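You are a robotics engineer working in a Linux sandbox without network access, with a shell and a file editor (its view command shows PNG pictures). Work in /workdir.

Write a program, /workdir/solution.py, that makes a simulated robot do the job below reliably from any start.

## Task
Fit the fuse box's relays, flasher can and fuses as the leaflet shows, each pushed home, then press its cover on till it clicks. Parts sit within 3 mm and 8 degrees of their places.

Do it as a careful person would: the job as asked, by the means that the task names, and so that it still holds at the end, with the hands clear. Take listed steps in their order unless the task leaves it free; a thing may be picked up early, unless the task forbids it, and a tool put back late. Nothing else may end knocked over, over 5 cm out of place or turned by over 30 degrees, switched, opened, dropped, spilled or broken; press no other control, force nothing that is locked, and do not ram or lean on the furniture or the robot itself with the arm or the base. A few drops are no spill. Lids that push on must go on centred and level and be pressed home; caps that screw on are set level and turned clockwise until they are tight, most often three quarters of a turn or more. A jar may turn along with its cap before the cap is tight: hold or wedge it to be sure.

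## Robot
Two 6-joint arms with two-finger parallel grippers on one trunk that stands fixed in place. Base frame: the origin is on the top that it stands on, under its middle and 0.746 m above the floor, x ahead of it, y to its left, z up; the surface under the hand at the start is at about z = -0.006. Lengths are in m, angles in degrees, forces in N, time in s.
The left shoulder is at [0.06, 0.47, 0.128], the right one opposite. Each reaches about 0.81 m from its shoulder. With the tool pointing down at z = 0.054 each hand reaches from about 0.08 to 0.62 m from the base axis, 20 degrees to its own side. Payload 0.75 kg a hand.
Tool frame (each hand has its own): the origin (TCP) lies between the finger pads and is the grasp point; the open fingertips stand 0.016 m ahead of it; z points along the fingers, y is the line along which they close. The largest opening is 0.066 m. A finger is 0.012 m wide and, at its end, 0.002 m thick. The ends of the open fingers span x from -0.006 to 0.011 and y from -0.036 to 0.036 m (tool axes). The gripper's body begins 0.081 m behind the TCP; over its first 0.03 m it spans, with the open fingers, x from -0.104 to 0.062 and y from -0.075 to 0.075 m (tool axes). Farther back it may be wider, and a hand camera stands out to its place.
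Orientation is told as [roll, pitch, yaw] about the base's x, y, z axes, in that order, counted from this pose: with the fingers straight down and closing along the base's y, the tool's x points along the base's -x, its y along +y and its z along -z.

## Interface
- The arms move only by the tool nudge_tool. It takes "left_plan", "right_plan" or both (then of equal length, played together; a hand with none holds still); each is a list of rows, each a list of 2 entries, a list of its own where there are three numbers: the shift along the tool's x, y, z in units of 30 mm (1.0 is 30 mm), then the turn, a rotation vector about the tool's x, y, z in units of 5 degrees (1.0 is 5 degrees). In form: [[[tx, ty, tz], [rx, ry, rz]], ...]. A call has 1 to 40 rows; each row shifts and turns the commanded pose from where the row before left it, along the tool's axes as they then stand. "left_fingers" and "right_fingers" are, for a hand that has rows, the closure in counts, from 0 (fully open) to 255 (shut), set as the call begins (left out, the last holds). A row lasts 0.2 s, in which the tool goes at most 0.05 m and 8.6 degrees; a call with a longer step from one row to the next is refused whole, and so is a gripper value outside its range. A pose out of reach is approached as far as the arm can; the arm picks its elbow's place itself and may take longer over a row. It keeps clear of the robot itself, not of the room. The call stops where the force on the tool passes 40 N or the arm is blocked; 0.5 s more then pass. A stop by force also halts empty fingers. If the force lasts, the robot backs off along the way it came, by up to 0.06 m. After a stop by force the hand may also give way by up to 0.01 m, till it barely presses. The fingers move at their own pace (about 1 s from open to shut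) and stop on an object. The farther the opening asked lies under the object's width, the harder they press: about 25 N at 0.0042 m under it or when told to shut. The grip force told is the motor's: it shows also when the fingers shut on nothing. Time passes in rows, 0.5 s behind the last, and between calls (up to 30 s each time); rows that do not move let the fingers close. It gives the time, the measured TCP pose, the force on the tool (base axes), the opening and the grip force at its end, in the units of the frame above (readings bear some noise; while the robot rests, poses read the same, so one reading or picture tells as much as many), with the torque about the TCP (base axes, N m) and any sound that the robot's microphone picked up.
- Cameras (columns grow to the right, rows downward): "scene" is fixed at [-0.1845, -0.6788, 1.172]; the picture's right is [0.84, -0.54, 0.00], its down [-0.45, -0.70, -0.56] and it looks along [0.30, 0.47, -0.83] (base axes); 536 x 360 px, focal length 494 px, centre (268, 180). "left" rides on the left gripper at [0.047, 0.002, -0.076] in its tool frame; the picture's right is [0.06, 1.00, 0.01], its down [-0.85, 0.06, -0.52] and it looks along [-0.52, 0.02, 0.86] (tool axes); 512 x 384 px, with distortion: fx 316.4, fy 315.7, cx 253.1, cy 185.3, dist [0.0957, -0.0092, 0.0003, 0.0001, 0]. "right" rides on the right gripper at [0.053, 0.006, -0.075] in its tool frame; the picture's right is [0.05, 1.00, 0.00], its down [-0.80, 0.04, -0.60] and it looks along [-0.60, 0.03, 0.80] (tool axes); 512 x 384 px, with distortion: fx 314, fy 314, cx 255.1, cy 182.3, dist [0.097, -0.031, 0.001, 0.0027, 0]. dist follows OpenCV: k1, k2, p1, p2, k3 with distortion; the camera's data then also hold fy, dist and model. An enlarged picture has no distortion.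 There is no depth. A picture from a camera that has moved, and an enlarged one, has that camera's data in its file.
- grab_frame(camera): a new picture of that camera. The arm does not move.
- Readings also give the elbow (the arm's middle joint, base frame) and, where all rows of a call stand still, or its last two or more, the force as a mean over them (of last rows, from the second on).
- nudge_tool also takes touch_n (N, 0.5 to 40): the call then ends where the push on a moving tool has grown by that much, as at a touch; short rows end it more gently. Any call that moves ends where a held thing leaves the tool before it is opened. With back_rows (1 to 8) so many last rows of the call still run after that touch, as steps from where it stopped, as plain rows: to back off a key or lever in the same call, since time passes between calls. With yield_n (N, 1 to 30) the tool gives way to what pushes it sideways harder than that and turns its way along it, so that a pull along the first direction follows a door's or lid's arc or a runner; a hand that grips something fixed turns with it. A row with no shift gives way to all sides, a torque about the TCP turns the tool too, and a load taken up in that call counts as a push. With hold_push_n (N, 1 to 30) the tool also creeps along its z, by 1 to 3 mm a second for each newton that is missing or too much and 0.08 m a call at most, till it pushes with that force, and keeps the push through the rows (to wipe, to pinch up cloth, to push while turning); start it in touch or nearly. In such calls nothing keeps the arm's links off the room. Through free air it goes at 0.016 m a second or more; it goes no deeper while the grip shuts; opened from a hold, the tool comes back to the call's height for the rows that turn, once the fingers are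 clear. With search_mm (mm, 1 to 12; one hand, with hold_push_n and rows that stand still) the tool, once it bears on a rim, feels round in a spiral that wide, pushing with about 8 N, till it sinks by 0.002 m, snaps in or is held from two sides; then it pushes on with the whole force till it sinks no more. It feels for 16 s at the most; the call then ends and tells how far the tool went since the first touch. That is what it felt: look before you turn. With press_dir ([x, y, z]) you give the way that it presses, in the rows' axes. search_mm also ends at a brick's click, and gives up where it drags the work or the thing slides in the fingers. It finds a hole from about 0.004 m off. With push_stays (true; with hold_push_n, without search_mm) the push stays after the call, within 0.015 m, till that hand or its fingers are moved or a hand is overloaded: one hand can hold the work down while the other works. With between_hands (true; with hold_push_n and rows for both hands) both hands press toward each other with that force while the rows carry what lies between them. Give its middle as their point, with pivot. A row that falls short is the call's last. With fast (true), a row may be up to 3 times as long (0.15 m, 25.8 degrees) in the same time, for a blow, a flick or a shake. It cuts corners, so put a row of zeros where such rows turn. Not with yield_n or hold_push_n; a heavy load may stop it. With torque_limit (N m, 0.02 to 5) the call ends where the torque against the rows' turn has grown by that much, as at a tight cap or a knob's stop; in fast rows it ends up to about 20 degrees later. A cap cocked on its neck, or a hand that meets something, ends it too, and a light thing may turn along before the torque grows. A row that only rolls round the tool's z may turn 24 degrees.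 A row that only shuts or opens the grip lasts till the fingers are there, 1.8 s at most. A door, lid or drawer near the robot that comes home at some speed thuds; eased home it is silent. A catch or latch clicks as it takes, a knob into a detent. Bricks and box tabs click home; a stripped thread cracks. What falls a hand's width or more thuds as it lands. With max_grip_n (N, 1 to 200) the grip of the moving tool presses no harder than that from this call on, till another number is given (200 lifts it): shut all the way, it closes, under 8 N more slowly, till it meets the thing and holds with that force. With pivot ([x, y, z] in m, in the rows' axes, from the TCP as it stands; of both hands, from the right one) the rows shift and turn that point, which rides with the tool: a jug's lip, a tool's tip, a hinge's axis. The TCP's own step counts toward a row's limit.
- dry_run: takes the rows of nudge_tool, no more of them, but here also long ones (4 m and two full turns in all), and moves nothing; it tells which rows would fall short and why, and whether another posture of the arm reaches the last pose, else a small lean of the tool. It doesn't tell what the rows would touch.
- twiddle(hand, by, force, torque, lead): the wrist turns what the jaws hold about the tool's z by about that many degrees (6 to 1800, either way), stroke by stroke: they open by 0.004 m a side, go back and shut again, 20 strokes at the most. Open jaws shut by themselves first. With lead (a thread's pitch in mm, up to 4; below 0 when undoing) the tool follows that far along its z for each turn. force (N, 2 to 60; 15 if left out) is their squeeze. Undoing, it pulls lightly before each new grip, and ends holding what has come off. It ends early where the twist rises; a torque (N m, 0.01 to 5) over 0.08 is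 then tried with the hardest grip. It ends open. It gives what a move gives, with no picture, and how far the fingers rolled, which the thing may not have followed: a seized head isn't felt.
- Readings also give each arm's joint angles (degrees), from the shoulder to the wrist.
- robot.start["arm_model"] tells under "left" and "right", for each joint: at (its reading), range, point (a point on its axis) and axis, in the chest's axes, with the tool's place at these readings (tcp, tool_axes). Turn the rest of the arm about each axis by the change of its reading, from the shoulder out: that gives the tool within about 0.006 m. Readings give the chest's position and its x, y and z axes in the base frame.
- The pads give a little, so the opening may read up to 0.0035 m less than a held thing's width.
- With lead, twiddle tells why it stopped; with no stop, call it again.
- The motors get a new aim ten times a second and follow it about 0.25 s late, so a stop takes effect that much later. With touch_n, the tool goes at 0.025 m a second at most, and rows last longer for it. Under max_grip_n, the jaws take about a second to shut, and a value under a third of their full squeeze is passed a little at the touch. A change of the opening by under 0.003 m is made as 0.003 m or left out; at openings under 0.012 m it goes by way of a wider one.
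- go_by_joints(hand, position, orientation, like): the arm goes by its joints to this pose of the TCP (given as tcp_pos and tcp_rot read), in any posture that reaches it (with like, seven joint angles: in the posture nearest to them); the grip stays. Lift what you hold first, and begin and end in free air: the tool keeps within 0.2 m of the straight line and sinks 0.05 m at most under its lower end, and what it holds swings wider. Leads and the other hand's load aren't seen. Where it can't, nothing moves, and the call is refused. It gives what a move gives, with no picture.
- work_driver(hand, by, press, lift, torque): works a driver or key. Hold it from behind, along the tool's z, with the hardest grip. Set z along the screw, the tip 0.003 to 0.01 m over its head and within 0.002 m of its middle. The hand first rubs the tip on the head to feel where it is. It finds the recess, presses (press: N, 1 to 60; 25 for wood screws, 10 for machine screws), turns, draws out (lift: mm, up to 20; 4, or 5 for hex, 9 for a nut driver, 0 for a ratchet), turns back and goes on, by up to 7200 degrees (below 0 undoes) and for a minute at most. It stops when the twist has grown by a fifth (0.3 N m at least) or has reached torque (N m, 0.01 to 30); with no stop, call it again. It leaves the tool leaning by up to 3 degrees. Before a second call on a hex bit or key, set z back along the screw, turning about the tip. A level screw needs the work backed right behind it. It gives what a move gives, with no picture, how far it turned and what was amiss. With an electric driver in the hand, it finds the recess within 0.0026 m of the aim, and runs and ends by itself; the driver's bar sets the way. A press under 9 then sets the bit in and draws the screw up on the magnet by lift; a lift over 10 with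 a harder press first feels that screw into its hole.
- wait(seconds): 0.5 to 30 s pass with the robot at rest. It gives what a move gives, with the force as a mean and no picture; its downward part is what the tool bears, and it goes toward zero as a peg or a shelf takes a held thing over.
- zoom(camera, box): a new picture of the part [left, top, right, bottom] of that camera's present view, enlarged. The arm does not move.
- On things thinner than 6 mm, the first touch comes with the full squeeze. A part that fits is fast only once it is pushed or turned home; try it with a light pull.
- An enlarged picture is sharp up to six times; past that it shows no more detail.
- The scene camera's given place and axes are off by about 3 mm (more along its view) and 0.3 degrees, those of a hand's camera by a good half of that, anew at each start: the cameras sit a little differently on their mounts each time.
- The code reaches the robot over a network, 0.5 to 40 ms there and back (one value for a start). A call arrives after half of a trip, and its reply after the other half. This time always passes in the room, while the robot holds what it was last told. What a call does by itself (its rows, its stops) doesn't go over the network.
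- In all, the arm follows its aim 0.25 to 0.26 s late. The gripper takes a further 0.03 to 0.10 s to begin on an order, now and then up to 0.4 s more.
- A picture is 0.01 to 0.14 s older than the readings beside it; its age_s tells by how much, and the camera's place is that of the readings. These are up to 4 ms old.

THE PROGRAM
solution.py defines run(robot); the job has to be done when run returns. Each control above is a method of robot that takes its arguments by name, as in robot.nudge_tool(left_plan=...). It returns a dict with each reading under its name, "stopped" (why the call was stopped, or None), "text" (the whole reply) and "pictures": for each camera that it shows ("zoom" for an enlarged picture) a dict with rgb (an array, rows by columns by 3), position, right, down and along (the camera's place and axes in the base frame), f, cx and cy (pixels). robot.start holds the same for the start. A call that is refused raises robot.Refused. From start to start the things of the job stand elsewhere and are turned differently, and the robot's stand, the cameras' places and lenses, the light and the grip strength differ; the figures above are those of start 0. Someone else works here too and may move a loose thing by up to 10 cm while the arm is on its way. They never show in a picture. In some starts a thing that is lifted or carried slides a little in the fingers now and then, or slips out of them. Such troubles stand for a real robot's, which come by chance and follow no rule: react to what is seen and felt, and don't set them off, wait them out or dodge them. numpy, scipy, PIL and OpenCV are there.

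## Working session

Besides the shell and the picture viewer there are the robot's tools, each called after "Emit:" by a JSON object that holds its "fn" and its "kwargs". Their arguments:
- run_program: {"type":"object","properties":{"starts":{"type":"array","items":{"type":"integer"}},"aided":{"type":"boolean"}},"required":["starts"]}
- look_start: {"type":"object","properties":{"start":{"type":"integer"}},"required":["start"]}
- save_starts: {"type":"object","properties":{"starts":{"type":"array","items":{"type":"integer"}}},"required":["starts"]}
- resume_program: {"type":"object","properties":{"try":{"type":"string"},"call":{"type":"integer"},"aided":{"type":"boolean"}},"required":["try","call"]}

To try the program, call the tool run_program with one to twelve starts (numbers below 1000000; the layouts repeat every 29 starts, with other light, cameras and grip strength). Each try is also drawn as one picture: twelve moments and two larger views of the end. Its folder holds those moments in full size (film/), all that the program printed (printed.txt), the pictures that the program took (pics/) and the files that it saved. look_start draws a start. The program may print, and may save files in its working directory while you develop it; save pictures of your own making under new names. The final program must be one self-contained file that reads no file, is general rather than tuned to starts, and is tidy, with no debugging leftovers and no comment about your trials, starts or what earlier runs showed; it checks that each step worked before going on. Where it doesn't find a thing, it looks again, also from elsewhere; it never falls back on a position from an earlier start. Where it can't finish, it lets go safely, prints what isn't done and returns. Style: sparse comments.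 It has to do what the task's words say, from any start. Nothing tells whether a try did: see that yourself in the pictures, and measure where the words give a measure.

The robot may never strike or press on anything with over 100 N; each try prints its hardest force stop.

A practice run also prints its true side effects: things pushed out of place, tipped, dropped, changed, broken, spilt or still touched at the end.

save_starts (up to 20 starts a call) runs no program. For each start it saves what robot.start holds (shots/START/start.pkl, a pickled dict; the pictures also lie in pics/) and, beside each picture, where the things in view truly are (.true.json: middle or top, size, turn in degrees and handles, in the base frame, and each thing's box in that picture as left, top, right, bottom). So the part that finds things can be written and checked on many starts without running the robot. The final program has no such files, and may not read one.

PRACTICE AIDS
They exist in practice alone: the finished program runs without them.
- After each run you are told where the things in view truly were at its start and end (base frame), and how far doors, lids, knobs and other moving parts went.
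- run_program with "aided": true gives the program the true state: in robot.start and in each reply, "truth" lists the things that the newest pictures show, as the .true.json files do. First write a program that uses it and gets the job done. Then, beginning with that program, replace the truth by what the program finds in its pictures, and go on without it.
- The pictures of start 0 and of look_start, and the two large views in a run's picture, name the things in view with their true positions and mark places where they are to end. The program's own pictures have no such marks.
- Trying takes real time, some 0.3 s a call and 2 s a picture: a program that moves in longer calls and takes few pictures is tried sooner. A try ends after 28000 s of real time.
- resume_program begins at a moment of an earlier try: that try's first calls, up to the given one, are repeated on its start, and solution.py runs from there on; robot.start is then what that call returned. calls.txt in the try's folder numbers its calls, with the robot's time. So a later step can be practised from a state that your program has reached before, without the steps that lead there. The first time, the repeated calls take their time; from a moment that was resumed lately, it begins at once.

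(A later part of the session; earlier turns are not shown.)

View /workdir/runs/039_start372/film.png

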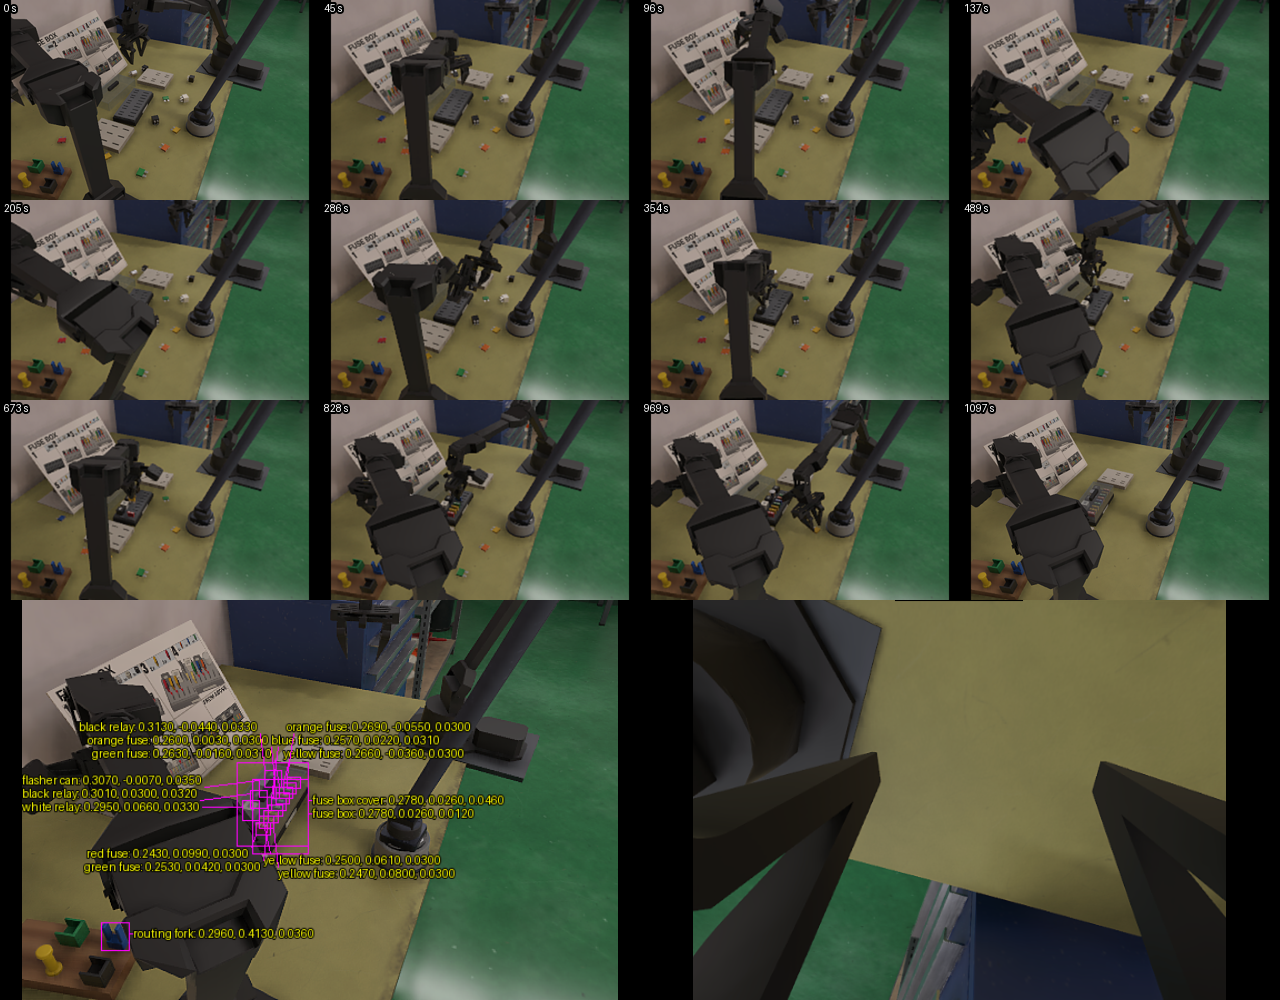

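View /workdir/runs/039_start376/film.png

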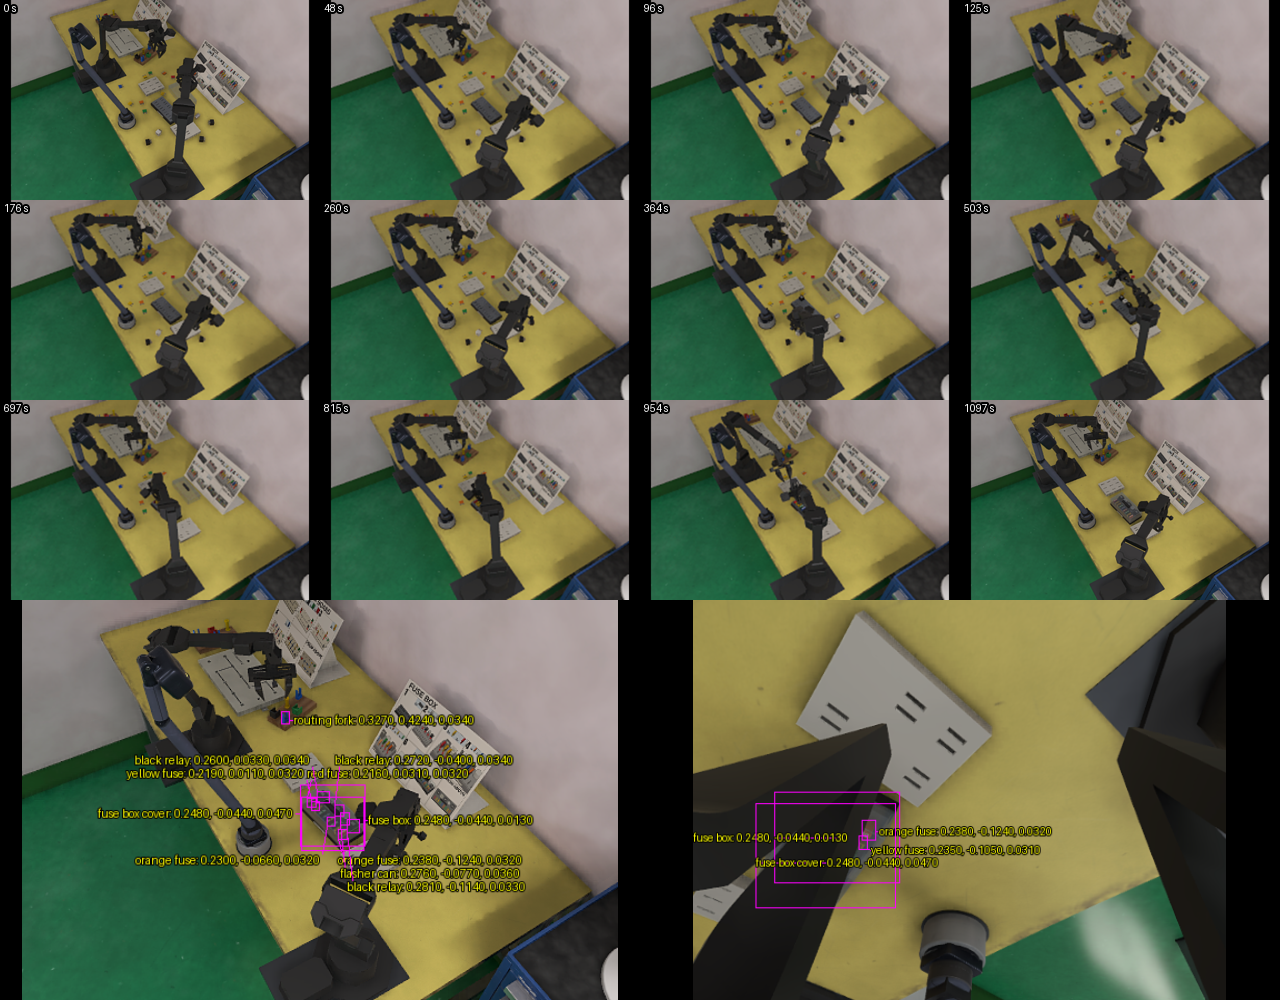

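```bash
cd /workdir && python - <<'E'
from PIL import Image, ImageDraw
import glob
fs=sorted(glob.glob('runs/039_start372/pics/*.png'))
print(len(fs))
sel=fs[len(fs)//2::max(1,len(fs)//48)][:24]
W,H=320,240
m=Image.new('RGB',(W*6,H*4))
for i,f in enumerate(sel):
    im=Image.open(f).convert('RGB').resize((W,H)); ImageDraw.Draw(im).text((3,3),f.split('/')[-1],fill=(255,255,0))
    m.paste(im,((i%6)*W,(i//6)*H))
m.save('tmp/m372.png')
E
```

```text
253
```

View /workdir/tmp/m372.png

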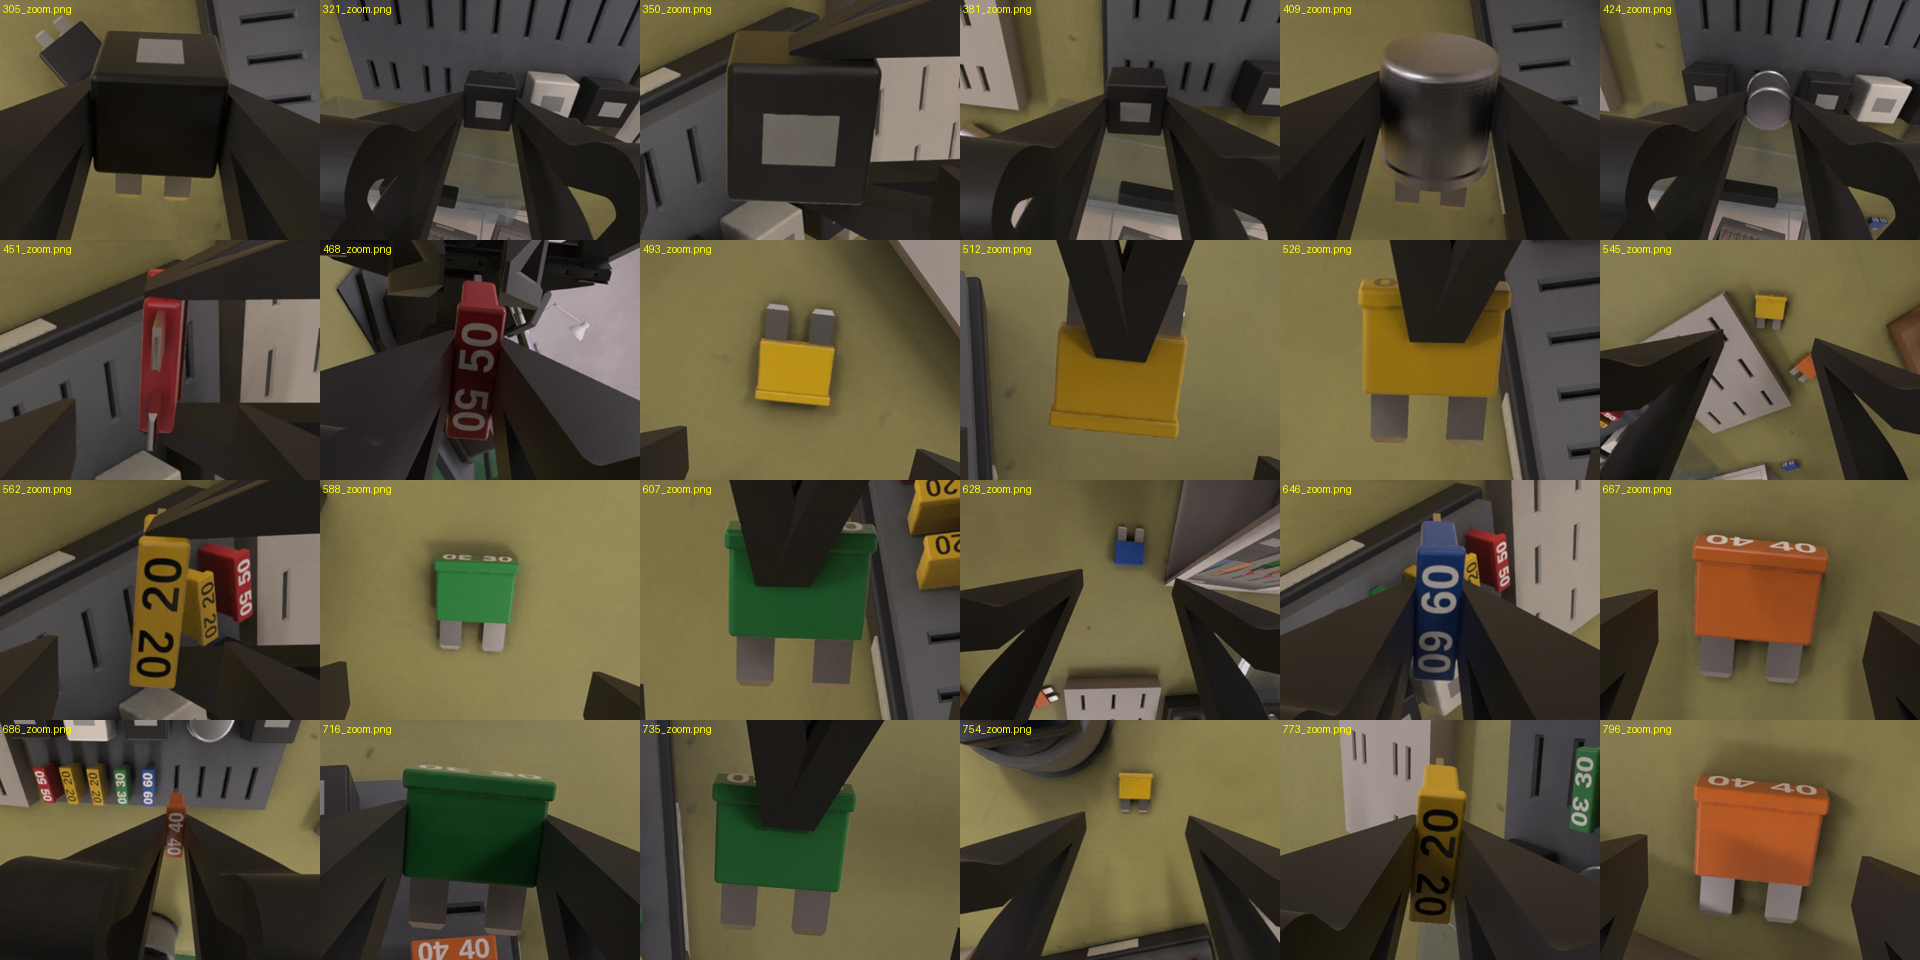

